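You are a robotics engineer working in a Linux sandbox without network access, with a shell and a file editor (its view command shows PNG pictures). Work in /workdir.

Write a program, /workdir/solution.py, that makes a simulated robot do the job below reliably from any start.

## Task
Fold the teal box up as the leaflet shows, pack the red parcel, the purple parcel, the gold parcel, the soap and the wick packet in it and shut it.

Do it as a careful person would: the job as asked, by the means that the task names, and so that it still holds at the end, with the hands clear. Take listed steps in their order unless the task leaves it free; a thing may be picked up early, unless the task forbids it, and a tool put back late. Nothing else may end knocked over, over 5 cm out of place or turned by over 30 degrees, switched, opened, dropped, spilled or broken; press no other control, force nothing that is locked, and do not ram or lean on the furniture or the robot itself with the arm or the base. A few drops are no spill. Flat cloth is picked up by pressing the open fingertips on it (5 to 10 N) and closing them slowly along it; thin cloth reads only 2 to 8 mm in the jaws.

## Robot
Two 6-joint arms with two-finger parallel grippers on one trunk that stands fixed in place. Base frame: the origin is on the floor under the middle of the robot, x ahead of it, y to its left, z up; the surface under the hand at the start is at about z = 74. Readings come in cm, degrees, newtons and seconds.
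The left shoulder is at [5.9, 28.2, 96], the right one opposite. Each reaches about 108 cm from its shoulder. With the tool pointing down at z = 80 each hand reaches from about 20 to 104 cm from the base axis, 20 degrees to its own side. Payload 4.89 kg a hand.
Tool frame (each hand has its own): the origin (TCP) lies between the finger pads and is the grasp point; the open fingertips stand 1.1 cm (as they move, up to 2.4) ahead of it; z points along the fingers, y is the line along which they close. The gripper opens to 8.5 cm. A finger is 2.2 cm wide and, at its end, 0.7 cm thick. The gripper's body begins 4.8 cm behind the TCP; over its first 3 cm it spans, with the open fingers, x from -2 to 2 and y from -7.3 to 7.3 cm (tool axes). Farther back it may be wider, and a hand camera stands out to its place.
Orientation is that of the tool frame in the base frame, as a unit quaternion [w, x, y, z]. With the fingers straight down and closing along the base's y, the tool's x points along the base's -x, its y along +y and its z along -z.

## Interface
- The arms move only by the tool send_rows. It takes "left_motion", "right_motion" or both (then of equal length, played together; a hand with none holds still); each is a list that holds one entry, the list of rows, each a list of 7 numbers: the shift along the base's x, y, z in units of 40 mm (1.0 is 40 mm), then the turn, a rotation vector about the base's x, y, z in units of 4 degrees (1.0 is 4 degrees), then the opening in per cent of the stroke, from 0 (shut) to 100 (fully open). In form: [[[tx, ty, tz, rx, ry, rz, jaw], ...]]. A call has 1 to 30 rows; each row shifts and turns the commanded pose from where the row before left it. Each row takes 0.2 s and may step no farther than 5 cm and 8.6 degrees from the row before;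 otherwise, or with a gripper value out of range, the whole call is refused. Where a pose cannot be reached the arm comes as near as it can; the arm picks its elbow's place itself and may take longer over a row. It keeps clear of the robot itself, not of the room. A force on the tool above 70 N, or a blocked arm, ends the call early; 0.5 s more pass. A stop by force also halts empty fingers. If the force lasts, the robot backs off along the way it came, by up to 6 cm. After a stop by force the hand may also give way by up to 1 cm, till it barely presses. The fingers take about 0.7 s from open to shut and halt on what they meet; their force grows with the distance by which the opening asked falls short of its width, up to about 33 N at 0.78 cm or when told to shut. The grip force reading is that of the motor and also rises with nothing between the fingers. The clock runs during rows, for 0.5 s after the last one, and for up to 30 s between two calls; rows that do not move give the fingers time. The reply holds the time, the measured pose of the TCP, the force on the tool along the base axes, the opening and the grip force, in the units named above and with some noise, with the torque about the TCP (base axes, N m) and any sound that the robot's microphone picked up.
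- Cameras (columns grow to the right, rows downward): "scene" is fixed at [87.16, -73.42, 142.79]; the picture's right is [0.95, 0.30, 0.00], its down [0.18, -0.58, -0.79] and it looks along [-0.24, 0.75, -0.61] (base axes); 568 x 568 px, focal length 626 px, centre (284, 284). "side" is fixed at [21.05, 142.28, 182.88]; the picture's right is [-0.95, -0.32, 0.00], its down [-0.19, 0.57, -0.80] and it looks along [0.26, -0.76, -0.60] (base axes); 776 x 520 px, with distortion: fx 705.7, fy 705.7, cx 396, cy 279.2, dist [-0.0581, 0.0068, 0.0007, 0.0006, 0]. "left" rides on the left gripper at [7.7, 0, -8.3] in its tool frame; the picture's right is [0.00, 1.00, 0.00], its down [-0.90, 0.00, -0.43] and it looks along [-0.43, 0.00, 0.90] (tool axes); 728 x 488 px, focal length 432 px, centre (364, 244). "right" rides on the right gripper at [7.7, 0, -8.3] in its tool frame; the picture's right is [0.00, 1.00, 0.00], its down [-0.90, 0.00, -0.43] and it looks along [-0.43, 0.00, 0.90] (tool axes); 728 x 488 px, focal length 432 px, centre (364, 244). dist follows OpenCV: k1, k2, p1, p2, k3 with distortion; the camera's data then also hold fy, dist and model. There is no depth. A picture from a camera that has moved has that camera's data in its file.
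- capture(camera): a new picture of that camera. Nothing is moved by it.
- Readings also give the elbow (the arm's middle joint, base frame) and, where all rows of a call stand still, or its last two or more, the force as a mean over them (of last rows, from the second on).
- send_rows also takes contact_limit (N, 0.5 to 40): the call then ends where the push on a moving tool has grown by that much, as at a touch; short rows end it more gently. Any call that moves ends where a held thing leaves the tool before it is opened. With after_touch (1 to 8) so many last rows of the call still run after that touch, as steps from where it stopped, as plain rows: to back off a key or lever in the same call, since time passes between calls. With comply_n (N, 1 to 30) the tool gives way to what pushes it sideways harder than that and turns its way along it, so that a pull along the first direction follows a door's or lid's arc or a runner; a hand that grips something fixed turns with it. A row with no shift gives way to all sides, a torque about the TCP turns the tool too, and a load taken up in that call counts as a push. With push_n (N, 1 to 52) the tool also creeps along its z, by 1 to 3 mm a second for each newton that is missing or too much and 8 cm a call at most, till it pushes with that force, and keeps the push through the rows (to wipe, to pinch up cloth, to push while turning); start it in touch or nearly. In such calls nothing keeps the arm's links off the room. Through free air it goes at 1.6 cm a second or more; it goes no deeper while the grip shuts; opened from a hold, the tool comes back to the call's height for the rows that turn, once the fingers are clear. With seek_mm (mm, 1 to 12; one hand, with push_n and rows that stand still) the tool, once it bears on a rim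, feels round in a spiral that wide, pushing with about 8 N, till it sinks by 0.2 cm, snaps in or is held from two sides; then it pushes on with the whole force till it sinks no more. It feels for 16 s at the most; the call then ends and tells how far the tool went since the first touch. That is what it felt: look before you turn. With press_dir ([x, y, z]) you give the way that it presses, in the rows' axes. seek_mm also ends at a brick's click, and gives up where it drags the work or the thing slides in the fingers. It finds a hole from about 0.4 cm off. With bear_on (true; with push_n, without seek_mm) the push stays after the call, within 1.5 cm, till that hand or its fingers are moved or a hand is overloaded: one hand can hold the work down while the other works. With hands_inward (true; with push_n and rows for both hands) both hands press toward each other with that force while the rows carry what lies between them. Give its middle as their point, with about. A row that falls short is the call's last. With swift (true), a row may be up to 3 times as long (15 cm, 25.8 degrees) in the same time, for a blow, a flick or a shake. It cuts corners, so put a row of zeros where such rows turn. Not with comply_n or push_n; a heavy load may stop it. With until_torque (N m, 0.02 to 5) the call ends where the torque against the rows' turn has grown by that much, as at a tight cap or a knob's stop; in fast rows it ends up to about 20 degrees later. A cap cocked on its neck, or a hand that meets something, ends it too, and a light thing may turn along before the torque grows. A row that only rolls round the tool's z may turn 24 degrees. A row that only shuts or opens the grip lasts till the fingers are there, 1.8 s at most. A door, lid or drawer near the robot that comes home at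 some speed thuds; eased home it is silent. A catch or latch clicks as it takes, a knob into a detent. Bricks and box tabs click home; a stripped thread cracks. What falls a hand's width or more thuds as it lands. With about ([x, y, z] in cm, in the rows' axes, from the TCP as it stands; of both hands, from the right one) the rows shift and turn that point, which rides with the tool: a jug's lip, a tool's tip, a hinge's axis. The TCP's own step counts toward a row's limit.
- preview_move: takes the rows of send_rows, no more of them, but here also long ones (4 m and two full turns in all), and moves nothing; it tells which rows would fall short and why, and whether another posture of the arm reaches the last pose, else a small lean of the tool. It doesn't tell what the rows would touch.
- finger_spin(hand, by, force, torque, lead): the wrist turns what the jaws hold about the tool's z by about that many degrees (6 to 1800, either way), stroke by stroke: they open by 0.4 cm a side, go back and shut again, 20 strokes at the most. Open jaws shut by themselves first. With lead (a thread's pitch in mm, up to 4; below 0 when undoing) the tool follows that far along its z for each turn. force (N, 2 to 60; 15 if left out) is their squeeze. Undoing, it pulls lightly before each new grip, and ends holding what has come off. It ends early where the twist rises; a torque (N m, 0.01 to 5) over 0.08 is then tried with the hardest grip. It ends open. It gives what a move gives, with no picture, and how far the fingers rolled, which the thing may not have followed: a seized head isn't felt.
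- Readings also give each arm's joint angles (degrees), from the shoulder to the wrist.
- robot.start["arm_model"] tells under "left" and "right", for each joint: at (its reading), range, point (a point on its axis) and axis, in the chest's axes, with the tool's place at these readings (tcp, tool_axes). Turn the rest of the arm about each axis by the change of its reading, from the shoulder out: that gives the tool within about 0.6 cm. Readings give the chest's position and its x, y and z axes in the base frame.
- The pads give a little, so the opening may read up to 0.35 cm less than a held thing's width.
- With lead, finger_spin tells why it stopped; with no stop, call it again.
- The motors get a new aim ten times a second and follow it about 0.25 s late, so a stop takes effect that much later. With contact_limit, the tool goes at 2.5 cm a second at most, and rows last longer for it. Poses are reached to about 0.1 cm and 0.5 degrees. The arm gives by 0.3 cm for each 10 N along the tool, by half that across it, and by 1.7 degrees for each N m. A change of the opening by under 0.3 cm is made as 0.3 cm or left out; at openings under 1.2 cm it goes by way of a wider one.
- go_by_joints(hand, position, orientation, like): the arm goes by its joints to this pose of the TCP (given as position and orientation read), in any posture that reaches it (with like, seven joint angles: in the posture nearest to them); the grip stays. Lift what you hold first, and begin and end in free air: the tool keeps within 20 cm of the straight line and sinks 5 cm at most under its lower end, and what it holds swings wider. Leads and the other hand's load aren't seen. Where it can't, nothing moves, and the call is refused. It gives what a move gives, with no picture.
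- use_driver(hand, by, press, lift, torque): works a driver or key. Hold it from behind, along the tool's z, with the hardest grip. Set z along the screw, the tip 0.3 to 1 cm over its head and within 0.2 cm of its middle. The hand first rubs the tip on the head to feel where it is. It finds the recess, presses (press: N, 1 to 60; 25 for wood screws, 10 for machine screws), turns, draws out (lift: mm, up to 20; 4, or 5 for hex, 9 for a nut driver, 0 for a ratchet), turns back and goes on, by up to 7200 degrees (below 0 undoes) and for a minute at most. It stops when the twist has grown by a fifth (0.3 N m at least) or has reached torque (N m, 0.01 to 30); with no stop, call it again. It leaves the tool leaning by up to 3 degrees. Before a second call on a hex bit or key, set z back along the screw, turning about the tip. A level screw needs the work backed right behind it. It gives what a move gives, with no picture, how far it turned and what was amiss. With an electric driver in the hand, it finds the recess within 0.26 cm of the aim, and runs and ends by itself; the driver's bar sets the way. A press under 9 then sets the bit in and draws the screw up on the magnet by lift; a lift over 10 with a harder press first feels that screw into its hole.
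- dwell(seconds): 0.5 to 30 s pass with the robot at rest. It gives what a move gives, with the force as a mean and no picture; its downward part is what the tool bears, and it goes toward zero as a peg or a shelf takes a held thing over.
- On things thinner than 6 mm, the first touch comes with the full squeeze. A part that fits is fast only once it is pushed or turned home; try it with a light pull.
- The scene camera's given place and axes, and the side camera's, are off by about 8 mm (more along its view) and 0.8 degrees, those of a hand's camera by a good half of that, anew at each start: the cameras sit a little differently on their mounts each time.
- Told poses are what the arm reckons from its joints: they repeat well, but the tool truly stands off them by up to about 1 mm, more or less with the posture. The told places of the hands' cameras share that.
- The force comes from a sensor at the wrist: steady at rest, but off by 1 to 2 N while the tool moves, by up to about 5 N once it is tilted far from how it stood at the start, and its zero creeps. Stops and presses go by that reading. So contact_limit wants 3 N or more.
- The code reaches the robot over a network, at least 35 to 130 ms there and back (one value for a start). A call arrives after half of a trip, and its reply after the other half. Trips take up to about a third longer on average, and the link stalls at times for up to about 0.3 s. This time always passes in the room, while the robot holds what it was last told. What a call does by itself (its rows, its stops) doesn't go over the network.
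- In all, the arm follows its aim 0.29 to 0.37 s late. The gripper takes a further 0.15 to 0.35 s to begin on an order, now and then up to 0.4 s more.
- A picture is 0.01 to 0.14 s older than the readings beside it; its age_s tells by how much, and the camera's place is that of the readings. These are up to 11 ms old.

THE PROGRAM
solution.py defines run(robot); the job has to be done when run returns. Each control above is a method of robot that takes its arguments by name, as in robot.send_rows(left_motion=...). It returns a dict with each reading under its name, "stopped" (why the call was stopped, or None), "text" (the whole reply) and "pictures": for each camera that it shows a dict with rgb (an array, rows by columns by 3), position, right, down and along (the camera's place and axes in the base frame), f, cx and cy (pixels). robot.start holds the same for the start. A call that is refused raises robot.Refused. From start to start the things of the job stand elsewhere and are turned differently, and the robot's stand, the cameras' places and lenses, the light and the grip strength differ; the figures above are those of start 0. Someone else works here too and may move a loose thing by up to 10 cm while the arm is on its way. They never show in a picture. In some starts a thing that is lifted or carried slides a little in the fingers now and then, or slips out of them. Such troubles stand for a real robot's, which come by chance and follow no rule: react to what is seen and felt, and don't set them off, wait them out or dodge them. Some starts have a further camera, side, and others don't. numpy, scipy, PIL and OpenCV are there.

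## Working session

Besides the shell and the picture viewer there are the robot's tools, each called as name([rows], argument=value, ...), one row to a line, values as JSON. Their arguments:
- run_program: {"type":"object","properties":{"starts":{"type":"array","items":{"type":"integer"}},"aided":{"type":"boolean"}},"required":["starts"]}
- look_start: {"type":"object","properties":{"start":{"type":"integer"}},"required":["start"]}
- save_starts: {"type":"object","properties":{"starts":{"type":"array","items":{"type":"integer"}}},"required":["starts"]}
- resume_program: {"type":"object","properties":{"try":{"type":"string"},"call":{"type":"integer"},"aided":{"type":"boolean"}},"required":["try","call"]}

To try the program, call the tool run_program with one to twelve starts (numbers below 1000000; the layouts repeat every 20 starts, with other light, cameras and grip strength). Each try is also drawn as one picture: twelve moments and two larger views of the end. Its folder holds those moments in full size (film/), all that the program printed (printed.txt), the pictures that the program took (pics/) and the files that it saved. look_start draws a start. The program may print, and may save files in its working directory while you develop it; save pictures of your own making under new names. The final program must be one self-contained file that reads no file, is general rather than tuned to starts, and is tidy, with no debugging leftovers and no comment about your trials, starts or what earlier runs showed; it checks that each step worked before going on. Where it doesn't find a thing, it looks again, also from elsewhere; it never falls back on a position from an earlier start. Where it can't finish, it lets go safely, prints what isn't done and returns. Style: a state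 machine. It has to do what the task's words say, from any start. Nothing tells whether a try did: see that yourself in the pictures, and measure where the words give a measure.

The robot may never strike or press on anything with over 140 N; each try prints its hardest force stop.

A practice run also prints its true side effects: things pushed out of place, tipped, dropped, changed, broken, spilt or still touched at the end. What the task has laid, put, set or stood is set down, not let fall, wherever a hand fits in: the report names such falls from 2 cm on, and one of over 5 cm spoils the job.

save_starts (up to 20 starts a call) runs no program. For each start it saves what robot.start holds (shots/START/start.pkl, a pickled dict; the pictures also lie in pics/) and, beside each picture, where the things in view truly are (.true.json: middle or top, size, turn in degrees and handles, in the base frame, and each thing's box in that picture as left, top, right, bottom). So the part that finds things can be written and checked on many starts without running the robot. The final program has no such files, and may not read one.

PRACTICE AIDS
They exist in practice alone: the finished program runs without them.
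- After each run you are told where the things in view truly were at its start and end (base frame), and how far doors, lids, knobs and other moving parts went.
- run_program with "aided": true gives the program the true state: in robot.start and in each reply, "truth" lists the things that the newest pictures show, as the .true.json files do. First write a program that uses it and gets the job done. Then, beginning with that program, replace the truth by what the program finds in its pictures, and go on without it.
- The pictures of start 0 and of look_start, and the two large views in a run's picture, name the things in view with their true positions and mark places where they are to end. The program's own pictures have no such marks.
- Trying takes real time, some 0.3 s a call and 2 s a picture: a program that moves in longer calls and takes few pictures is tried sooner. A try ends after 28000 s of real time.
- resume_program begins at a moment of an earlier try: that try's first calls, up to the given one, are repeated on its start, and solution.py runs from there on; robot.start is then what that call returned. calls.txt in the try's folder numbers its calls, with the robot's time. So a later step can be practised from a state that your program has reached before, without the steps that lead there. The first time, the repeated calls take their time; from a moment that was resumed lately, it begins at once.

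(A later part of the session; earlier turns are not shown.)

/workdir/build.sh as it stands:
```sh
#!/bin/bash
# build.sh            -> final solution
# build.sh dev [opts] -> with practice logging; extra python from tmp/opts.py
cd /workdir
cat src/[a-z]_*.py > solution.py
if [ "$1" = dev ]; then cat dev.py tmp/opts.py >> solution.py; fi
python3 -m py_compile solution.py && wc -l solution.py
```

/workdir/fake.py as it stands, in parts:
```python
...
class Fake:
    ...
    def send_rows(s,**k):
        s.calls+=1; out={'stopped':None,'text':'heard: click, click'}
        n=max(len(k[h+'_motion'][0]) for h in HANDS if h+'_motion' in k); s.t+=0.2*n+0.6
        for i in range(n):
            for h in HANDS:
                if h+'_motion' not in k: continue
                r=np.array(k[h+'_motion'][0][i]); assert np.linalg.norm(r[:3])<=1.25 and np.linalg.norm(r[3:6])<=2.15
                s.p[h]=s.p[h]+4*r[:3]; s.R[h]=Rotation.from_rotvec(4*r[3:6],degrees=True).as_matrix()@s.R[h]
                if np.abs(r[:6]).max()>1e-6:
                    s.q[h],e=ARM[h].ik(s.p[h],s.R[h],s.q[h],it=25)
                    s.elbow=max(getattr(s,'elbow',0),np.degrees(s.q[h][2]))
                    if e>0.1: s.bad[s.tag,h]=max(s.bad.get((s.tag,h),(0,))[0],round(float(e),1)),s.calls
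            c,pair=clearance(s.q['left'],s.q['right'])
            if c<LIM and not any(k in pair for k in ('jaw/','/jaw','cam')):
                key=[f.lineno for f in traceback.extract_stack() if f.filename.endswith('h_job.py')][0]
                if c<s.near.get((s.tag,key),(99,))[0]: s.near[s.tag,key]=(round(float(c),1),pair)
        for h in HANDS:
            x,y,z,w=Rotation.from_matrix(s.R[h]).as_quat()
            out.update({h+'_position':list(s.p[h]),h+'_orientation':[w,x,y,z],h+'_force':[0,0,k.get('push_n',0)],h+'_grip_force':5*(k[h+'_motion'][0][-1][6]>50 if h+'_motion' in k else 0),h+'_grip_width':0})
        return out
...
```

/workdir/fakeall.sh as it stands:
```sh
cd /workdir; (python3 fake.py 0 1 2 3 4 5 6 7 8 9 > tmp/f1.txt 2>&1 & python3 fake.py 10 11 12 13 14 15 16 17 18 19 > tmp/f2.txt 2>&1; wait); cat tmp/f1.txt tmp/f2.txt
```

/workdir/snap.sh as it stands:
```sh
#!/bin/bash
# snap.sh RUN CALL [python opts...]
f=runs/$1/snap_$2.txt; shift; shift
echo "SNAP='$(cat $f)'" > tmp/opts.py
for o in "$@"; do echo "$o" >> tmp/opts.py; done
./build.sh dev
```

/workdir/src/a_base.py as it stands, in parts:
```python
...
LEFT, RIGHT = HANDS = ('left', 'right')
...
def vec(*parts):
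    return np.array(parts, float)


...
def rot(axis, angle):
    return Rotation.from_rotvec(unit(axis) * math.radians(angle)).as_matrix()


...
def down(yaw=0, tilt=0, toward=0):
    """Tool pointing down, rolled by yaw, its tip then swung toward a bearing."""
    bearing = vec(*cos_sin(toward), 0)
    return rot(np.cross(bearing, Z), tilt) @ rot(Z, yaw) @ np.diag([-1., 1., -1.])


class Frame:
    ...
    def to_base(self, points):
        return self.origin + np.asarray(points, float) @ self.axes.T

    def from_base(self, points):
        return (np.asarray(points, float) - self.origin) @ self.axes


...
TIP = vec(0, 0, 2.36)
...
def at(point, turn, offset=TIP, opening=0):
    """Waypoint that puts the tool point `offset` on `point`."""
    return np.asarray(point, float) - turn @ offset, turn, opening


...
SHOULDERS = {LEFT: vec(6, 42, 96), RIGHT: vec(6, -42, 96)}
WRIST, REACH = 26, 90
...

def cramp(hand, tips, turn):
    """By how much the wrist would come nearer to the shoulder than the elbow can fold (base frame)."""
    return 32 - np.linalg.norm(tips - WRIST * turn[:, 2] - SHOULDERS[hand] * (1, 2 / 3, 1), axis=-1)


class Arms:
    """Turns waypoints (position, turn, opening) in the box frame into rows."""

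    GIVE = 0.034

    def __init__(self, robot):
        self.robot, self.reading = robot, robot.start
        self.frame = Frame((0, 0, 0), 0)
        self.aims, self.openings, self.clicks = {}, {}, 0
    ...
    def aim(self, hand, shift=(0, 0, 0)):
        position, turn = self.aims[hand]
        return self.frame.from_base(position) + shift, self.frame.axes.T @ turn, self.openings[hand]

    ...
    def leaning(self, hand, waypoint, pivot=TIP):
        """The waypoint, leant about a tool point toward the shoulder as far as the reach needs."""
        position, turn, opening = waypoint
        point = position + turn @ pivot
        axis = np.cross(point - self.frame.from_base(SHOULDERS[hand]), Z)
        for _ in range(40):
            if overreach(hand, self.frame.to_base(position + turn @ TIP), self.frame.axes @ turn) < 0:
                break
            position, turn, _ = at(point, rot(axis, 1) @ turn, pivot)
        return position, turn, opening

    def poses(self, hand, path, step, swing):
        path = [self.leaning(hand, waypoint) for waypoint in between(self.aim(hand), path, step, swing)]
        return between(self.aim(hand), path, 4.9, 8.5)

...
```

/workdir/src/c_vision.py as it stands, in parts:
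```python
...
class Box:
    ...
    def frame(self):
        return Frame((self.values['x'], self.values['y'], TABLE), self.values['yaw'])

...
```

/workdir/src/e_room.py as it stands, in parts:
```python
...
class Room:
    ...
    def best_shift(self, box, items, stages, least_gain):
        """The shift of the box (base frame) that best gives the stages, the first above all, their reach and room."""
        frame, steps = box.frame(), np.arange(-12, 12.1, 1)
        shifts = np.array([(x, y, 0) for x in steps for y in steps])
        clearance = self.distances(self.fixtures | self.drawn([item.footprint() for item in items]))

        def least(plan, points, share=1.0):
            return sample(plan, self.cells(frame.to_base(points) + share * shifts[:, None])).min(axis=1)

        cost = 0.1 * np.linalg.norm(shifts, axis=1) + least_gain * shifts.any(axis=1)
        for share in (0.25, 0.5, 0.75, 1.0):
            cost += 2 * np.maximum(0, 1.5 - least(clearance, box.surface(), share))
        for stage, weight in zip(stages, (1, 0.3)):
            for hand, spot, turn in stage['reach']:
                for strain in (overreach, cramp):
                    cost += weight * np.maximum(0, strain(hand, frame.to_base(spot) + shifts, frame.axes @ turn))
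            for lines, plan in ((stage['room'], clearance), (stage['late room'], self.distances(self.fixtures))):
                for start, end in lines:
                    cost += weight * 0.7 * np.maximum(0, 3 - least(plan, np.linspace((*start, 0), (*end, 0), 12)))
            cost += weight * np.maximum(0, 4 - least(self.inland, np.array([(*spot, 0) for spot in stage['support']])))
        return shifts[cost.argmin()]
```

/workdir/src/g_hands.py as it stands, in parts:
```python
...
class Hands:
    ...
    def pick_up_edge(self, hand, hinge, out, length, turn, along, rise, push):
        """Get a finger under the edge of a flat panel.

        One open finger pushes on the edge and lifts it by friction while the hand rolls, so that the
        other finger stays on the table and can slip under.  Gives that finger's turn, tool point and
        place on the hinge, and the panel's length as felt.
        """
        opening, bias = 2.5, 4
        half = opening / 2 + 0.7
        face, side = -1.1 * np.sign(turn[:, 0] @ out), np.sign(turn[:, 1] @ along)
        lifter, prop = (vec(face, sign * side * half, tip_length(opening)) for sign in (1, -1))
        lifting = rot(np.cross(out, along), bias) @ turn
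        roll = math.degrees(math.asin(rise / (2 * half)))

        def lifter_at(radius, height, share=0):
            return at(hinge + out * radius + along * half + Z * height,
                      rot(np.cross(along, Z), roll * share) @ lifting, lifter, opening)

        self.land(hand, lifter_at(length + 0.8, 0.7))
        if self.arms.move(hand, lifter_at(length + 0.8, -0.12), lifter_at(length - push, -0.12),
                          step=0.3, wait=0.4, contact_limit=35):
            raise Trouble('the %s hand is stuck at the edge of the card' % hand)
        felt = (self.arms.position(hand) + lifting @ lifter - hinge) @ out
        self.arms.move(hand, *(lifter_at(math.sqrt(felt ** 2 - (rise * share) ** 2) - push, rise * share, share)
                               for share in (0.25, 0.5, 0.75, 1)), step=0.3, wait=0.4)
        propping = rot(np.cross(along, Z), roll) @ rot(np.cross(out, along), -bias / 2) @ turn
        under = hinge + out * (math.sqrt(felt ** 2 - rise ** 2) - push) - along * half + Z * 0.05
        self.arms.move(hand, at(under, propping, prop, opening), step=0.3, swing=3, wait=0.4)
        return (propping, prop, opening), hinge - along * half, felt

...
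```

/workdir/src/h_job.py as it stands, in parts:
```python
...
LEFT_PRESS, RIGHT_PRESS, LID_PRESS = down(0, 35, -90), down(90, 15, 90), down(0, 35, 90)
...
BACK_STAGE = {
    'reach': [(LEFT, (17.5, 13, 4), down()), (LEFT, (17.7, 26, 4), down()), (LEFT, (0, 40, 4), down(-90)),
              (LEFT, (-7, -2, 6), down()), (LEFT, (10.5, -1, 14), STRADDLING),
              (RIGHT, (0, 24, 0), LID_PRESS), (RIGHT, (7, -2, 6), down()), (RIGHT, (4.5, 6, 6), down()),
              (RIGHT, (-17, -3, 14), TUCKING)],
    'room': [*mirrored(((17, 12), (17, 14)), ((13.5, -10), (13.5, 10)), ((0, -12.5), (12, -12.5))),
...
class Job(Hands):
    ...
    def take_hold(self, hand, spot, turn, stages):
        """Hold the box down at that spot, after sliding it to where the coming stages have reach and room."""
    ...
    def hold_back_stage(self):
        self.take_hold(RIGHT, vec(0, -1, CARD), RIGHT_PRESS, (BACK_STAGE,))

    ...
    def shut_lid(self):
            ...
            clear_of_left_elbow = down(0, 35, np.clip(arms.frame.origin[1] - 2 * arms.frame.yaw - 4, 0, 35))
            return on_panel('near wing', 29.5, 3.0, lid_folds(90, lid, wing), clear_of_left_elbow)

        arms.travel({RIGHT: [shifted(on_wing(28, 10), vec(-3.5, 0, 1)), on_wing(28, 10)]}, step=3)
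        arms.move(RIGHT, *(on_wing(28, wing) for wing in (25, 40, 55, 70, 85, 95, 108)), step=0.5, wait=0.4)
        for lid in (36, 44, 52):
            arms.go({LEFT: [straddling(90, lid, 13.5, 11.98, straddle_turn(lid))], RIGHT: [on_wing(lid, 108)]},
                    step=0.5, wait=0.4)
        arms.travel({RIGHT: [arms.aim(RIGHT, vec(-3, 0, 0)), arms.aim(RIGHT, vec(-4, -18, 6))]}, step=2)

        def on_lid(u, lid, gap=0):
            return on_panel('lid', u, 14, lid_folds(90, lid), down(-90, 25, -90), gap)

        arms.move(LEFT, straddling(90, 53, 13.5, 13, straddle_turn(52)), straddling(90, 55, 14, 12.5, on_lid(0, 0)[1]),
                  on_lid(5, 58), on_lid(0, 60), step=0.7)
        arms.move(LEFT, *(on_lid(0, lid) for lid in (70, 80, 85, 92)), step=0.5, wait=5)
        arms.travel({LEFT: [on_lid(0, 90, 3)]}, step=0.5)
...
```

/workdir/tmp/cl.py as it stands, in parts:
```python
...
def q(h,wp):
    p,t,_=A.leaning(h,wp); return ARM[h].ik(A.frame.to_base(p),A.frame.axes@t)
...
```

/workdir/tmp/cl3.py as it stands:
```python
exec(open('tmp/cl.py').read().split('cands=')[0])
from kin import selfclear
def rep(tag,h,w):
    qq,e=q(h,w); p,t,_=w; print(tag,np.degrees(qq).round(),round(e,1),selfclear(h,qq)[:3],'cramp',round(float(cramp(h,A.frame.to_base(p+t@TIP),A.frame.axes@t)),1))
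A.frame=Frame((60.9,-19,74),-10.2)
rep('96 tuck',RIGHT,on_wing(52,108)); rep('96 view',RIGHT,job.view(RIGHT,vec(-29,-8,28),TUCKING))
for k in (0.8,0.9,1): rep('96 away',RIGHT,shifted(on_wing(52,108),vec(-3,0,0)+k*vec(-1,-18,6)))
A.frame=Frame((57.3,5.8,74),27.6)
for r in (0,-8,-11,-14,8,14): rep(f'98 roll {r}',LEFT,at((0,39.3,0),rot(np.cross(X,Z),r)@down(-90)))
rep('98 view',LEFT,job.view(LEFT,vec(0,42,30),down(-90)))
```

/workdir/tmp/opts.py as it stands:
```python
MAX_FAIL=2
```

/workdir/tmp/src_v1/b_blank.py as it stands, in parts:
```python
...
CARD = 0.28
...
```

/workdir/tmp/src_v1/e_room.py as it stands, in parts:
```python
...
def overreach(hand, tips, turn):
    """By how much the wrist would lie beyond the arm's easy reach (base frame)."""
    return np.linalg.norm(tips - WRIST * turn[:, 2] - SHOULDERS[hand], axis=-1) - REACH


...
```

```bash
cd /workdir; python3 - <<'E'
p='src/a_base.py'; s=open(p).read()
a=s.index('def cramp'); b=s.index('class Arms')
s=s[:a]+'''def cramp(hand, tips, turn):
    """By how much the forearm's end would come nearer to the shoulder than the elbow can fold (base frame)."""
    x, y, z = (tips - WRIST * turn[:, 2] - SHOULDERS[hand]).T
    bearing = np.arctan2(y, x) + np.sign(SHOULDERS[hand][1]) * np.arcsin(13.4 / np.hypot(x, y).clip(13.4))
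    cos, sin = np.cos(bearing), np.sin(bearing)
    pitch = np.arctan2(turn[0, 2] * cos + turn[1, 2] * sin, -turn[2, 2])
    return 20 - np.hypot(x * cos + y * sin - 10 * np.cos(pitch), z - 10 * np.sin(pitch))


'''+s[b:]
old=s[s.index('        """The waypoint, leant about'):s.index('    def poses(')]
new='''        """The waypoint, leant about a tool point toward or away from the shoulder as far as the arm needs."""
        position, turn, opening = waypoint
        point = position + turn @ pivot
        axis = np.cross(point - self.frame.from_base(SHOULDERS[hand]), Z)
        for strain, lean in ((overreach, 1), (cramp, -1)):
            for _ in range(40):
                if strain(hand, self.frame.to_base(position + turn @ TIP), self.frame.axes @ turn) < 0:
                    break
                position, turn, _ = at(point, rot(axis, lean) @ turn, pivot)
        return position, turn, opening

'''
s=s.replace(old,new); open(p,'w').write(s)

p='src/g_hands.py'; s=open(p).read()
s=s.replace('''        opening, bias = 2.5, 4
        half = opening / 2 + 0.7
        face,''','''        opening, bias, frame = 2.5, 4, self.arms.frame
        half = opening / 2 + 0.7
        roll = math.degrees(math.asin(rise / (2 * half)))
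        if cramp(hand, frame.to_base(hinge + out * length), frame.axes @ rot(np.cross(along, Z), roll) @ turn) > -1:
            along = -along
        face,''').replace('''        lifting = rot(np.cross(out, along), bias) @ turn
        roll = math.degrees(math.asin(rise / (2 * half)))
''','''        lifting = rot(np.cross(out, along), bias) @ turn
''')
open(p,'w').write(s)
p='src/h_job.py'; s=open(p).read()
s=s.replace("arms.aim(RIGHT, vec(-4, -18, 6))]}, step=2)","at((-18, -20, 20), down())]}, step=2)")
open(p,'w').write(s)

p='fake.py'; s=open(p).read()
s=s.replace("                    if e>0.1:","""                    if np.degrees(s.q[h][2])>float(os.environ.get('EL',151)):
                        key=[f.lineno for f in traceback.extract_stack() if f.filename.endswith('h_job.py')][0]
                        s.near[s.tag,key,h]=(max(s.near.get((s.tag,key,h),(0,))[0],round(np.degrees(s.q[h][2]))),h[0])
                    if e>0.1:""")
open(p,'w').write(s)
E
python3 tmp/cl3.py | cut -c1-62,120-; bash fakeall.sh
```

```text
96 tuck [ 21.  13. 143. 186. 107.  26.] 0.0 [(7.9, 'fore/w3'),
96 view [ 17. -19. 143. 156. 105.  23.] 0.0 [(8.0, 'fore/w3'),
96 away [ -3. -19. 151. 158.  96.   4.] 0.0 [(8.3, 'fore/w3'),
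96 away [ -7. -22. 151. 154.  95.   1.] 0.0 [(8.3, 'fore/w3'),
96 away [-12. -26. 151. 149.  92.  -4.] 0.0 [(8.4, 'fore/w3'),
98 roll 0 [-21.  11. 151. 162.  90. -84.] 0.0 [(8.4, 'fore/w3'
98 roll -8 [-22.  11. 145. 149.  89. -85.] 0.0 [(8.4, 'fore/w3
98 roll -11 [-22.  12. 143. 144.  89. -85.] 0.0 [(8.4, 'fore/w
98 roll -14 [-23.  13. 141. 140.  89. -85.] 0.0 [(8.4, 'fore/w
98 roll 8 [-19.  12. 152. 166.  93. -81.] 0.0 [(8.3, 'fore/w3'
98 roll 14 [-16.  12. 152. 167.  96. -79.] 0.0 [(8.3, 'fore/w3
98 view [-13. -17. 132. 115.  90. -75.] 0.0 [(8.4, 'fore/w3'),
0 663 234 152 fold_sides:[-4. -1.]   fold_back:216 3.3 w2/w2; raise_bac:235 152 l; bring_lid:336 152 l;
1 659 228 133  
2 669 234 148 fold_sides:[-11.  -1.]   fold_back:216 2.8 w2/w2;
3 662 234 145 fold_sides:[-2.  1.]  
4 664 234 142 fold_sides:[-3.  2.]  
5 669 234 139 fold_sides:[-10.   4.]  
6 668 234 147 fold_sides:[-1.  2.]  
7 666 234 151 fold_sides:[1. 3.]   fold_back:216 3.6 w2/w2; shut_lid:364 151 r;
8 655 228 133  
9 658 228 144  
[10, 93, 140, 186, 197, 261, 296, 317, 342, 366, 388, 412, 435, 530, 582, 658]
10 666 234 135 fold_sides:[-6. -3.]  
11 664 234 121 fold_sides:[-4. -1.]  
12 664 234 134 fold_sides:[-2. -1.]  
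13 655 228 133  
14 658 228 144  
15 667 234 141 fold_back_ears:[-3. -4.]  
16 665 234 149 fold_sides:[-1.  1.]  
17 658 228 142  
18 658 228 152   bring_lid:336 152 l;
19 652 228 149   fold_back:216 2.1 w2/w2;
[11, 94, 141, 188, 198, 263, 298, 319, 343, 362, 385, 407, 429, 524, 576, 652]
```

```bash
cd /workdir; python3 - <<'E'
p='src/h_job.py'; s=open(p).read()
s=s.replace("self.take_hold(RIGHT, vec(0, -1, CARD), RIGHT_PRESS, (BACK_STAGE,))","self.take_hold(RIGHT, vec(0, -3, CARD), RIGHT_PRESS, (BACK_STAGE,))")
open(p,'w').write(s)
p='src/e_room.py'; s=open(p).read()
s=s.replace('''                for strain in (overreach, cramp):
                    cost += weight * np.maximum(0, strain(hand, frame.to_base(spot) + shifts, frame.axes @ turn))
''','''                pose = hand, frame.to_base(spot) + shifts, frame.axes @ turn
                cost += weight * (np.maximum(0, overreach(*pose)) + 0.5 * np.maximum(0, cramp(*pose) + 3))
''')
open(p,'w').write(s)
E
LIM=5 bash fakeall.sh
```

```text
0 663 234 152 fold_sides:[-4. -1.]   fold_back:216 4.9 w2/w2; raise_bac:235 152 l; bring_lid:336 152 l;
1 659 228 133  
2 669 234 148 fold_sides:[-11.  -1.]   fold_back:216 4.4 w2/w2;
3 662 234 145 fold_sides:[-2.  1.]  
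4 664 234 142 fold_sides:[-3.  2.]  
5 669 234 139 fold_sides:[-10.   4.]  
6 668 234 147 fold_sides:[-1.  2.]  
7 666 234 152 fold_sides:[-0.  2.]   fold_back:216 5.0 w2/w2; shut_lid:364 152 r;
8 655 228 133  
9 658 228 144  
[10, 93, 140, 186, 197, 261, 296, 317, 342, 366, 388, 412, 435, 530, 582, 658]
10 666 234 135 fold_sides:[-6. -3.]  
11 664 234 121 fold_sides:[-4. -1.]  
12 664 234 134 fold_sides:[-2. -1.]  
13 655 228 133  
14 658 228 144  
15 667 234 141 fold_back_ears:[-3. -4.]  
16 666 234 148 fold_sides:[-1.  2.]  
17 658 228 142  
18 658 228 152   bring_lid:336 152 l;
19 661 234 146 fold_back_ears:[ 2. -0.]   fold_back:216 3.7 w2/w2;
[11, 94, 141, 188, 198, 272, 307, 328, 352, 371, 394, 416, 438, 534, 585, 661]
```

```bash
cd /workdir
./snap.sh 058_start92 61 "VERBOSE=True;MAX_FAIL=1;DWELL=1;STOP_AT='fold_back_ears'"; grep -c . runs/058_start92/calls.txt
```

```text
1441 solution.py
290
```

resume_program(try="058_start92", call=61, aided=true)

```text
start 92: the program ran to its end; ended at 237 s after 27 calls; force stops 0; side effects: none; picture: runs/059_start92/film.png
truly, at the start (base frame, cm): teal box middle [69.1, 0.7, 74.1], turned 5.0 degrees; red parcel middle [55.5, -41.0, 75.7], turned -162.0 degrees; teal box inside top [69.1, 0.8, 74.3], turned 5.0 degrees; purple parcel middle [78.3, -39.0, 75.7], turned 39.0 degrees; gold parcel middle [72.1, 55.5, 75.7], turned 20.0 degrees; soap middle [66.2, -27.3, 75.5], turned -39.0 degrees; wick packet middle [82.0, 44.7, 75.5], turned -23.0 degrees; teal box inner wall middle [70.8, -17.4, 74.1], turned to 0.0 degrees (shut 90.0, open 0.0); teal box wall top middle [70.6, -14.7, 74.1], turned to -0.0 degrees (shut 90.0, open 0.0); teal box lid flap middle [65.7, 36.9, 74.1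], turned to 0.0 degrees (shut 90.0, open 0.0); teal box lid middle [66.8, 25.3, 74.1], turned to 0.0 degrees (shut 90.0, open 0.0); teal box front wall middle [70.3, -11.9, 74.1], turned to -0.0 degrees (shut 90.0, open 0.0); teal box left front ear middle [55.8, -13.4, 74.1], turned to 0.0 degrees (shut 90.0, open 0.0); teal box left lid wing middle [53.2, 24.3, 74.1], turned to 0.0 degrees (shut 90.0, open 0.0); teal box right lid wing middle [80.3, 26.9, 74.1], turned to 0.0 degrees (shut 90.0, open 0.0); teal box back wall middle [67.9, 13.2, 74.1], turned to -0.0 degrees (shut 90.0, open 0.0)
truly, at the end (base frame, cm): teal box middle [66.5, 1.0, 74.2], turned 6.0 degrees; red parcel middle [55.5, -41.0, 75.7], turned -162.0 degrees; teal box inside top [66.5, 1.1, 74.3], turned 6.0 degrees; purple parcel middle [78.3, -39.0, 75.7], turned 39.0 degrees; gold parcel middle [72.1, 55.5, 75.7], turned 20.0 degrees; soap middle [66.2, -27.3, 75.5], turned -39.0 degrees; wick packet middle [82.0, 44.7, 75.5], turned -23.0 degrees; teal box wall top middle [67.5, -8.9, 79.1], turned to 86.1 degrees (shut 90.0, open 0.0); teal box inner wall middle [67.4, -8.5, 76.7], turned to 93.0 degrees (shut 90.0, open 0.0); teal box front wall middle [67.5, -9.2, 76.6], turned to 89.4 degrees (shut 90.0, open 0.0); teal box left front ear middle [58.2, -9.8, 76.6], turned to 89.6 degrees (shut 90.0, open 0.0); teal box left side middle [54.4, -0.2, 76.6], turned to 89.4 degrees (shut 90.0, open 0.0); teal box right front ear middle [76.7, -7.9, 76.7], turned to 89.6 degrees (shut 90.0, open 0.0); teal box right side middle [78.6, 2.2, 76.6], turned to 89.0 degrees (shut 90.0, open 0.0); teal box back wall middle [65.2, 13.5, 74.2], turned to -0.2 degrees (shut 90.0, open 0.0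); teal box left back ear middle [52.2, 12.0, 76.6], turned to -20.1 degrees (shut 90.0, open 0.0)
truly, parts that move: teal box inner wall turns from 90 (shut) to 0 (open) degrees: 0 at the start, 0 to 107.6 on the way, 93 at the end; teal box wall top turns from 90 (shut) to 0 (open) degrees: -0 at the start, -0 to 98.3 on the way, 86.1 at the end; teal box lid flap turns from 90 (shut) to 0 (open) degrees: 0 at the start, 0 to 0 on the way, 0 at the end; teal box lid turns from 90 (shut) to 0 (open) degrees: 0 at the start, 0 to 0 on the way, -0 at the end; teal box front wall turns from 90 (shut) to 0 (open) degrees: -0 at the start, -0 to 91.7 on the way, 89.4 at the end; teal box left front ear turns from 90 (shut) to 0 (open) degrees: 0 at the start, -41.1 to 152.2 on the way, 89.6 at the end; teal box left lid wing turns from 90 (shut) to 0 (open) degrees: 0 at the start, 0 to 0 on the way, 0 at the end; teal box right lid wing turns from 90 (shut) to 0 (open) degrees: 0 at the start, 0 to 0 on the way, 0 at the end
== fold_front_wall #61       #62 r [  2.6  -22.52   7.06] F[ 0.38 -0.07 -0.4 ] w2.48
      #63 r [  2.58 -22.45   2.98] F[-0.73 -0.23  0.  ] w2.48
      #64 r [  2.63 -21.65   2.38] F[-0.05 -8.36  5.71] w2.52
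      #65 r [  2.17 -21.58   2.76] F[ 1.08 -8.98  2.87] w2.48
      #66 r [  1.96 -21.53   2.73] F[ 0.71 -8.07  1.69] w2.48
      #67 r [  2.07 -18.65   8.87] F[-0.72 -4.35 -0.2 ] w2.48
      #68 r [  2.91 -10.68  11.54] F[ 0.09 -2.59  0.66] w0.0
      #69 r [ 2.92 -9.74 11.86] F[ 0.24 -2.74  0.7 ] w0.0
      #70 r [ 2.96 -6.54  8.06] F[-4.04 -0.46 13.47] w0.0
      #71 l [-3.58 -5.01  8.37] F[-1.39 11.18  0.79] w0.0
      #72 l [-3.44 -5.19  6.91] F[-2.92 15.16  9.33] w0.0
      #73 r [ 2.97 -7.25  8.35] F[ 0.45 -2.66  0.2 ] w0.0
      #74 r [ -3.53 -13.78   5.82] F[ 0.06 -0.27  0.25] w0.0
      #75 r [ -3.48 -11.84   5.82] F[-0.02 -4.8   0.98] w0.0
      #76 l [-3.44 -5.76  4.06] F[-0.97  3.08  6.44] w0.0
      #77 l [-3.44 -5.64  3.45] F[-1.55  2.51  4.41] w0.0 r [ -3.49 -11.77   5.79] F[-0.35 -2.62  0.14] w0.0
      #78 l [-3.38 -6.18  3.44] F[-0.18 16.24 -2.39] w0.0 r [ -3.36 -11.6    5.9 ] F[ -1.39 -15.56   1.86] w0.0
      #79 l [-3.33 -6.9   3.78] F[-2.17 28.22 -0.45] w0.0 r [ -3.34 -11.69   5.84] F[  0.79 -29.42   1.32] w0.0
      #80 l [-3.31 -7.33  3.87] F[-2.86 33.64  3.08] w0.0 r [ -3.29 -11.55   5.84] F[  1.93 -32.44  -0.1 ] w0.0
      #81 l [-3.48 -4.26  4.36] F[-1.31 -0.14 -1.14] w0.0 r [ -3.4  -14.73   5.86] F[-0.18 -0.1   0.  ] w0.0
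== seat_front_wall #81       #82 r [ -0.08 -11.31  19.7 ] F[-0.27 -0.3   0.17] w0.0
      #84 l [-3.48 -8.37  9.27] F[-1.    0.14 -0.63] w0.0 r [ -4.01 -26.06  20.33] F[-0.01 -0.24 -0.03] w0.0
    #85 ['heard: click, click']
      #85 l [-3.41 -8.34  7.  ] F[-4.69  3.41 16.66] w0.0
      #86 l [-3.5  -8.37 10.12] F[-1.26  0.19 -0.89] w0.0
      #87
END t237 top=86 inner=93 nbear=-20
```

```bash
cd /workdir; ls runs | tail -3; grep -n "def " src/h_job.py | tr '\n' ';' | cut -c1-1500; cp -r src tmp/src_v2
```

```text
058_start98
058_start99
059_start92
16:def mirrored(*lines):;42:    def __init__(self, robot):;48:    def look(self, view, *folds, earlier=()):;70:    def spot_item(self, item, pictures, misfit, level=0, within=math.inf):;80:    def look_round(self, items, pictures):;93:    def take_hold(self, hand, spot, turn, stages):;111:    def fold_ears(self, view, end, top, least):;127:    def survey(self):;129:        def pictures_from(left, right):;149:    def hold_front_stage(self):;152:    def fold_sides(self):;165:    def fold_front_ears(self):;170:    def fold_front_wall(self):;187:        def backing(u, radius, gap):;202:    def seat_front_wall(self):;211:    def hold_back_stage(self):;214:    def fold_back_ears(self):;219:    def swing_back_wall(self, wait):;233:    def raise_back_wall(self):;238:    def lay_lid_open(self):;249:    def pack(self):;262:    def grip_turn(self, item):;265:    def item_top(self, item):;268:    def in_slot(self, item):;272:    def close_in(self, hand, item):;288:    def carry(self, hand, item):;309:    def fold_lid_edges(self):;328:    def hold_front_wall(self):;333:    def bring_lid_up(self):;339:    def shut_lid(self):;355:        def on_wing(lid, wing):;366:        def on_lid(u, lid, gap=0):;382:    def let_go(self):;
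```

```bash
cd /workdir && wc -l src/*.py dev.py build.sh && cat src/a_base.py && cat src/z_run.py && cat dev.py && cat build.sh
```

```text
  239 src/a_base.py
   65 src/b_blank.py
  230 src/c_vision.py
   84 src/d_items.py
   57 src/e_room.py
   65 src/f_paths.py
  202 src/g_hands.py
  390 src/h_job.py
   14 src/z_run.py
   93 dev.py
    7 build.sh
 1446 total
"""Fold the teal mailer box, pack five things in it and shut it.

Lengths are in cm, angles in degrees, forces in N.  Moves are written in the
box frame: its origin is on the table under the middle of the box floor, u runs
along the front wall away from the robot, v runs toward the lid and z is up.
"""
import contextlib
import math
import re

import cv2
import numpy as np
from scipy.optimize import least_squares
from scipy.spatial.transform import Rotation

LEFT, RIGHT = HANDS = ('left', 'right')
X, Y, Z = np.eye(3)
TABLE = 74.0


class Trouble(Exception):
    """A step did not do what it should."""


class OutOfReach(Trouble):
    """An arm fell short of a pose."""


# --------------------------------------------------------------------- geometry

def vec(*parts):
    return np.array(parts, float)


def unit(v):
    return np.asarray(v, float) / np.linalg.norm(v)


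def cos_sin(angle):
    return math.cos(math.radians(angle)), math.sin(math.radians(angle))


def rot(axis, angle):
    return Rotation.from_rotvec(unit(axis) * math.radians(angle)).as_matrix()


def wrap(angle, period=360):
    return (angle + period / 2) % period - period / 2


def down(yaw=0, tilt=0, toward=0):
    """Tool pointing down, rolled by yaw, its tip then swung toward a bearing."""
    bearing = vec(*cos_sin(toward), 0)
    return rot(np.cross(bearing, Z), tilt) @ rot(Z, yaw) @ np.diag([-1., 1., -1.])


class Frame:
    """An upright frame, given by its origin and yaw in the base frame."""

    def __init__(self, origin, yaw):
        self.origin, self.yaw, self.axes = np.array(origin, float), yaw, rot(Z, yaw)

    def to_base(self, points):
        return self.origin + np.asarray(points, float) @ self.axes.T

    def from_base(self, points):
        return (np.asarray(points, float) - self.origin) @ self.axes


# ------------------------------------------------------------------ the gripper

STROKE = 8.5
TIP = vec(0, 0, 2.36)
SHUT_FINGERS = np.array([[x, y * half, z] for x in (-1.1, 1.1) for y in (-1, 1)
                         for half, z in ((0.7, 2.36), (1.5, 1.46))])


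def tip_length(opening):
    """How far the fingertips stand ahead of the TCP."""
    return float(np.interp(opening, [0, 2, 4, 6, 8.5], [2.36, 2.33, 2.15, 1.85, 1.15]))


def fingertip(opening, side):
    """Corners of one open fingertip in the tool frame."""
    return np.array([[x, side * (opening / 2 + y), tip_length(opening)]
                     for x in (-1.1, 1.1) for y in (0, 0.7)])


def at(point, turn, offset=TIP, opening=0):
    """Waypoint that puts the tool point `offset` on `point`."""
    return np.asarray(point, float) - turn @ offset, turn, opening


def touching(point, normal, turn, gap=0):
    """Waypoint that rests the shut fingers on a plane, centred on `point`."""
    depth = np.max(-((SHUT_FINGERS - TIP) @ turn.T) @ normal)
    return at(point + normal * (depth + gap), turn)


def shifted(waypoint, shift):
    return (waypoint[0] + np.asarray(shift, float), *waypoint[1:])


def between(start, waypoints, step, swing):
    """The waypoints, with as many others put in as keep each shift and turn within step and swing."""
    (position, turn, _), path = start, []
    for goal, goal_turn, opening in waypoints:
        shift, twist = goal - position, Rotation.from_matrix(goal_turn @ turn.T).as_rotvec()
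        count = math.ceil(max(1, np.linalg.norm(shift) / step, np.degrees(np.linalg.norm(twist)) / swing))
        path += [(position + shift * share, Rotation.from_rotvec(twist * share).as_matrix() @ turn, opening)
                 for share in np.arange(1, count + 1) / count]
        position, turn = goal, goal_turn
    return path


# --------------------------------------------------------------------- the arms

SHOULDERS = {LEFT: vec(6, 42, 96), RIGHT: vec(6, -42, 96)}
WRIST, REACH = 26, 90


def overreach(hand, tips, turn):
    """By how much the wrist would lie beyond the arm's easy reach (base frame)."""
    return np.linalg.norm(tips - WRIST * turn[:, 2] - SHOULDERS[hand], axis=-1) - REACH


def cramp(hand, tips, turn):
    """By how much the forearm's end would come nearer to the shoulder than the elbow can fold (base frame)."""
    x, y, z = (tips - WRIST * turn[:, 2] - SHOULDERS[hand]).T
    bearing = np.arctan2(y, x) + np.sign(SHOULDERS[hand][1]) * np.arcsin(13.4 / np.hypot(x, y).clip(13.4))
    cos, sin = np.cos(bearing), np.sin(bearing)
    pitch = np.arctan2(turn[0, 2] * cos + turn[1, 2] * sin, -turn[2, 2])
    return 20 - np.hypot(x * cos + y * sin - 10 * np.cos(pitch), z - 10 * np.sin(pitch))


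class Arms:
    """Turns waypoints (position, turn, opening) in the box frame into rows."""

    GIVE = 0.034

    def __init__(self, robot):
        self.robot, self.reading = robot, robot.start
        self.frame = Frame((0, 0, 0), 0)
        self.aims, self.openings, self.clicks = {}, {}, 0
        for hand in HANDS:
            self.settle(hand)
            width = min(STROKE, self.reading[hand + '_grip_width'])
            self.openings[hand] = width if width > 0.3 else 0

    def measured(self, hand):
        w, x, y, z = self.reading[hand + '_orientation']
        return (np.array(self.reading[hand + '_position'], float),
                Rotation.from_quat([x, y, z, w]).as_matrix())

    def settle(self, hand):
        """Take the measured pose as the one that the next rows start from."""
        self.aims[hand] = self.measured(hand)

    def position(self, hand):
        return self.frame.from_base(self.measured(hand)[0])

    def tip(self, hand):
        position, turn = self.measured(hand)
        return self.frame.from_base(position + turn @ TIP)

    def grips(self, hand):
        return self.openings[hand] > 3 and self.reading[hand + '_grip_force'] > 1

    def aim(self, hand, shift=(0, 0, 0)):
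        position, turn = self.aims[hand]
        return self.frame.from_base(position) + shift, self.frame.axes.T @ turn, self.openings[hand]

    def force(self, hand):
        force = self.reading.get(hand + '_mean force') or self.reading[hand + '_force']
        return self.frame.axes.T @ np.array(force, float)

    def leaning(self, hand, waypoint, pivot=TIP):
        """The waypoint, leant about a tool point toward or away from the shoulder as far as the arm needs."""
        position, turn, opening = waypoint
        point = position + turn @ pivot
        axis = np.cross(point - self.frame.from_base(SHOULDERS[hand]), Z)
        for strain, lean in ((overreach, 1), (cramp, -1)):
            for _ in range(40):
                if strain(hand, self.frame.to_base(position + turn @ TIP), self.frame.axes @ turn) < 0:
                    break
                position, turn, _ = at(point, rot(axis, lean) @ turn, pivot)
        return position, turn, opening

    def poses(self, hand, path, step, swing):
        path = [self.leaning(hand, waypoint) for waypoint in between(self.aim(hand), path, step, swing)]
        return between(self.aim(hand), path, 4.9, 8.5)

    def rows(self, hand, poses):
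        rows = []
        for position, turn, opening in poses:
            position, turn = self.frame.to_base(position), self.frame.axes @ turn
            last_position, last_turn = self.aims[hand]
            twist = Rotation.from_matrix(turn @ last_turn.T).as_rotvec(degrees=True)
            jaw = np.clip(100 * opening / STROKE, 0, 100)
            rows.append([float(value) for value in (*(position - last_position) / 4, *twist / 4, jaw)])
            self.aims[hand], self.openings[hand] = (position, turn), opening
        return rows

    def go(self, paths, step=4.5, swing=8.0, wait=0.0, carrying=False, **options):
        """Play the paths {hand: waypoints} together; tell whether a touch or a slip ended them."""
        poses = {hand: self.poses(hand, path, step, swing) for hand, path in paths.items()}
        count = max(map(len, poses.values())) + round(wait / 0.2)
        poses = {hand: path + path[-1:] * (count - len(path)) for hand, path in poses.items()}
        done = 0
        while done < count:
            motions = {hand + '_motion': [self.rows(hand, path[done:done + 30])] for hand, path in poses.items()}
            self.reading = self.robot.send_rows(**motions, **options)
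            stop, text = self.reading['stopped'], self.reading['text']
            self.clicks += sum(line.count('click') for line in text.split('\n') if line.startswith('heard'))
            if stop or 'out of reach' in text or 'push_n' in options:
                for hand in paths:
                    self.settle(hand)
            if not stop:
                if 'out of reach' in text:
                    raise OutOfReach('a pose is out of reach')
                done += 30
            elif 'held thing' in stop and not carrying:
                row = re.search(r'row (\d+)', stop)
                done += max(1, int(row.group(1)) - 1) if row else 30
            elif 'held thing' in stop or 'as was asked' in stop:
                return True
            else:
                raise Trouble(stop)
        return False

    def move(self, hand, *waypoints, **options):
        return self.go({hand: waypoints}, **options)

    def travel(self, paths, **options):
        """Move through free air and come to rest."""
        stopped = self.go(paths, wait=0.4, **options)
        for hand in paths:
            self.settle(hand)
        return stopped


def run(robot):
    job = Job(robot)
    state, failures = job.survey, 0
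    while state:
        try:
            state, failures = state(), 0
        except (Trouble, robot.Refused) as trouble:
            failures += 1
            job.let_go()
            if failures == 3:
                print('Not done, from "%s" on: %s' % (state.__name__, trouble))
                return


# ===== practice only
import pickle, base64, zlib, traceback
np.set_printoptions(precision=2, suppress=True, linewidth=200)
STOP_AT, SNAP, VERBOSE, TRACE, FIRST = None, None, False, (), None
TRUE_NAME = {'far side': 'right side', 'near side': 'left side', 'far wing': 'right lid wing', 'near wing': 'left lid wing',
             'flap': 'lid flap', 'lid': 'lid', 'back': 'back wall', 'front': 'front wall', 'top': 'wall top', 'inner': 'inner wall',
             'far front ear': 'right front ear', 'near front ear': 'left front ear', 'far back ear': 'right back ear', 'near back ear': 'left back ear'}
class Proxy:
    def __init__(s, r):
        s.r, s.start, s.Refused, s.n, s.truth, s.t = r, r.start, r.Refused, 0, {}, 0
    def __getattr__(s, name):
        def call(**kw):
            s.n += 1
            out = getattr(s.r, name)(**kw)
            s.t = out.get('time_s', s.t)
            if 'truth' in out and name == 'capture': s.truth = {t['name']: t for t in out['truth']}
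            if name != 'capture':
                extra = [l for l in out['text'].split('\n') if not l.startswith(('left_', 'right_', 'chest', 'time_s', 'stops so far', 'left joints', 'right joints'))]
                if out['stopped'] and 'held thing' not in out['stopped'] and 'as was asked' not in out['stopped'] or extra and not out['stopped']:
                    print(f'    #{s.n}', str(out['stopped'] or extra)[:170])
                if VERBOSE: print(f'      #{s.n}', *[f"{h[0]} {JOB.arms.frame.from_base(out[h+'_position'])} F{JOB.arms.frame.axes.T@np.array(out.get(h+'_mean force') or out[h+'_force'])} w{out[h+'_grip_width']}" for h in HANDS if h+'_motion' in kw])
                if JOB.now in TRACE:
                    s.n += 1; s.truth = {t['name']: t for t in s.r.capture(camera='scene')['truth']}; b = s.truth.get('teal box')
                    print(f'  #{s.n}', *[f"{h[0]}{np.round(JOB.arms.frame.from_base(out[h+'_position']),1)}F{np.round(JOB.arms.frame.axes.T@np.array(out.get(h+'_mean force') or out[h+'_force']),1)}" for h in HANDS if h+'_motion' in kw],
                          b and f"box{JOB.arms.frame.from_base(b['centre'])[:2].round(1)} {wrap(b['yaw']-JOB.arms.frame.yaw):.0f} t{b['tilt']}", true_folds(JOB, ('back', 'lid', 'near wing', 'far wing', 'flap')))
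            return out
        return call
def true_folds(job, only=None):
    T = job.robot.truth
    sh = lambda n: ''.join(w[0] for w in n.split()[:-1]) + n.split()[-1]
    return ' '.join(f"{sh(n)}={T['teal box '+m]['now']:.0f}" for n, m in TRUE_NAME.items() if (n in only if only else abs(T.get('teal box '+m, {'now': 0})['now'] - 89.5) > 1.2) and 'teal box '+m in T and abs(T['teal box '+m]['now']) > 0.7)
def logged(cls, name, show):
    plain = getattr(cls, name)
    def wrapper(self, *a, **k):
        out = plain(self, *a, **k)
        show(self, out, *a, **k)
        return out
    wrapper.__name__ = name
    setattr(cls, name, wrapper)
def show_look(job, out, hand, *folds, **k):
    b = job.robot.truth.get('teal box'); v = job.box.values
    if not folds and Box.last > 0.85 and (not b or np.linalg.norm(job.arms.frame.from_base(b['centre'])[:2]) < 0.25): return
    err = f"err{job.arms.frame.from_base(b['centre'])[:2]} {wrap(b['yaw']-v['yaw']):.1f} t{b['tilt']}" if b else ''
    print(f"  look#{job.robot.n} {hand[0][0]} {v['x']:.1f} {v['y']:.1f} {v['yaw']:.1f} q{Box.last:.2f}", np.round(out) if folds else '', err, true_folds(job, folds))
def show_spot(job, out, item, pictures, misfit, level=0, **k):
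    t = job.robot.truth.get(item.name)
    if out and not job.robot.truth: return
    if len(pictures) == 1 and (not out or not t or np.linalg.norm((t['centre']-item.place)[:2]) > 0.3): print(f"  spot#{job.robot.n} {item.name[:4]} {out}", job.arms.frame.from_base(item.place)[:2], round(wrap(item.yaw-job.arms.frame.yaw,180)), f"err{(t['centre']-item.place)[:2]} {wrap(t['yaw']-item.yaw,180):.0f} z{t['centre'][2]}" if t else '')
logged(Job, 'look', show_look)
logged(Job, 'spot_item', show_spot)
logged(Box, 'fit', lambda s, out, *a, **k: setattr(Box, 'last', out) or (out > 0.6 or print(f'    fit {out:.2f}')))
logged(Job, 'drag', lambda s, out, hand, spot, turn, shift, f: print('  drag', hand, shift))
logged(Box, 'ear_angle', lambda s, out, *a: out and print(f'  ear {out:.0f}', end=''))
logged(Job, 'pick_up_edge', lambda s, out, hand, hinge, o, length, *a: abs(out[2]-length+0.08) > 0.2 and print(f'  edge {out[2]-length:.2f}'))
logged(Job, 'set_down', lambda s, out, hand, *a: print('grip', out, s.arms.reading[hand+'_grip_force'], end=' '))
KEEP = ('mounts', 'box', 'holding', 'items', 'waiting', 'room')
def run(robot):
    global JOB
    robot = Proxy(robot)
    job = JOB = Job(robot)
    state, failures = job.survey, 0
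    if SNAP:
        d = pickle.loads(zlib.decompress(base64.b64decode(SNAP)))
        job.box.values, job.mounts, job.holding, robot.n = d['box'], d['mounts'], d['holding'], d['n']
        for item, (place, yaw) in zip(job.items, d['items']): item.place, item.yaw = place, yaw
        job.waiting = [i for i in job.items if i.name in d['waiting']]
        job.room = Room.__new__(Room); job.room.__dict__.update(d['room'])
        job.arms.frame = job.box.frame(); job.arms.aims, job.arms.openings, job.arms.clicks = d['aims'], d['openings'], d['clicks']
        state = getattr(job, d['state'])
        for h in HANDS:
            if job.holding[h] is None: job.arms.settle(h)
        if FIRST: state = FIRST(job)
    while state and state.__name__ != STOP_AT:
        job.now = state.__name__
        print(f'== {state.__name__} #{robot.n}', end=' ')
        if job.room:
            d = dict(box=job.box.values, mounts=job.mounts, holding=job.holding, n=robot.n, items=[(i.place, i.yaw) for i in job.items], waiting=[i.name for i in job.waiting],
                     room=job.room.__dict__, aims=job.arms.aims, openings=job.arms.openings, clicks=job.arms.clicks, state=state.__name__)
            open(f'snap_{robot.n}.txt', 'w').write(base64.b64encode(zlib.compress(pickle.dumps(d))).decode())
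        try:
            state, failures = state(), 0
        except (Trouble, robot.Refused) as trouble:
            print(f'!! #{robot.n}', trouble)
            failures += 1
            robot.capture(camera='scene'); print('   ', true_folds(job))
            if failures >= MAX_FAIL:
                print('Not done, from "%s" on: %s' % (state.__name__, trouble))
                break
            job.let_go()
    robot.dwell(seconds=DWELL); robot.capture(camera='scene'); print(f'END t{robot.t:.0f}', true_folds(job))
MAX_FAIL, DWELL = 3, 30
#!/bin/bash
# build.sh            -> final solution
# build.sh dev [opts] -> with practice logging; extra python from tmp/opts.py
cd /workdir
cat src/[a-z]_*.py > solution.py
if [ "$1" = dev ]; then cat dev.py tmp/opts.py >> solution.py; fi
python3 -m py_compile solution.py && wc -l solution.py
```

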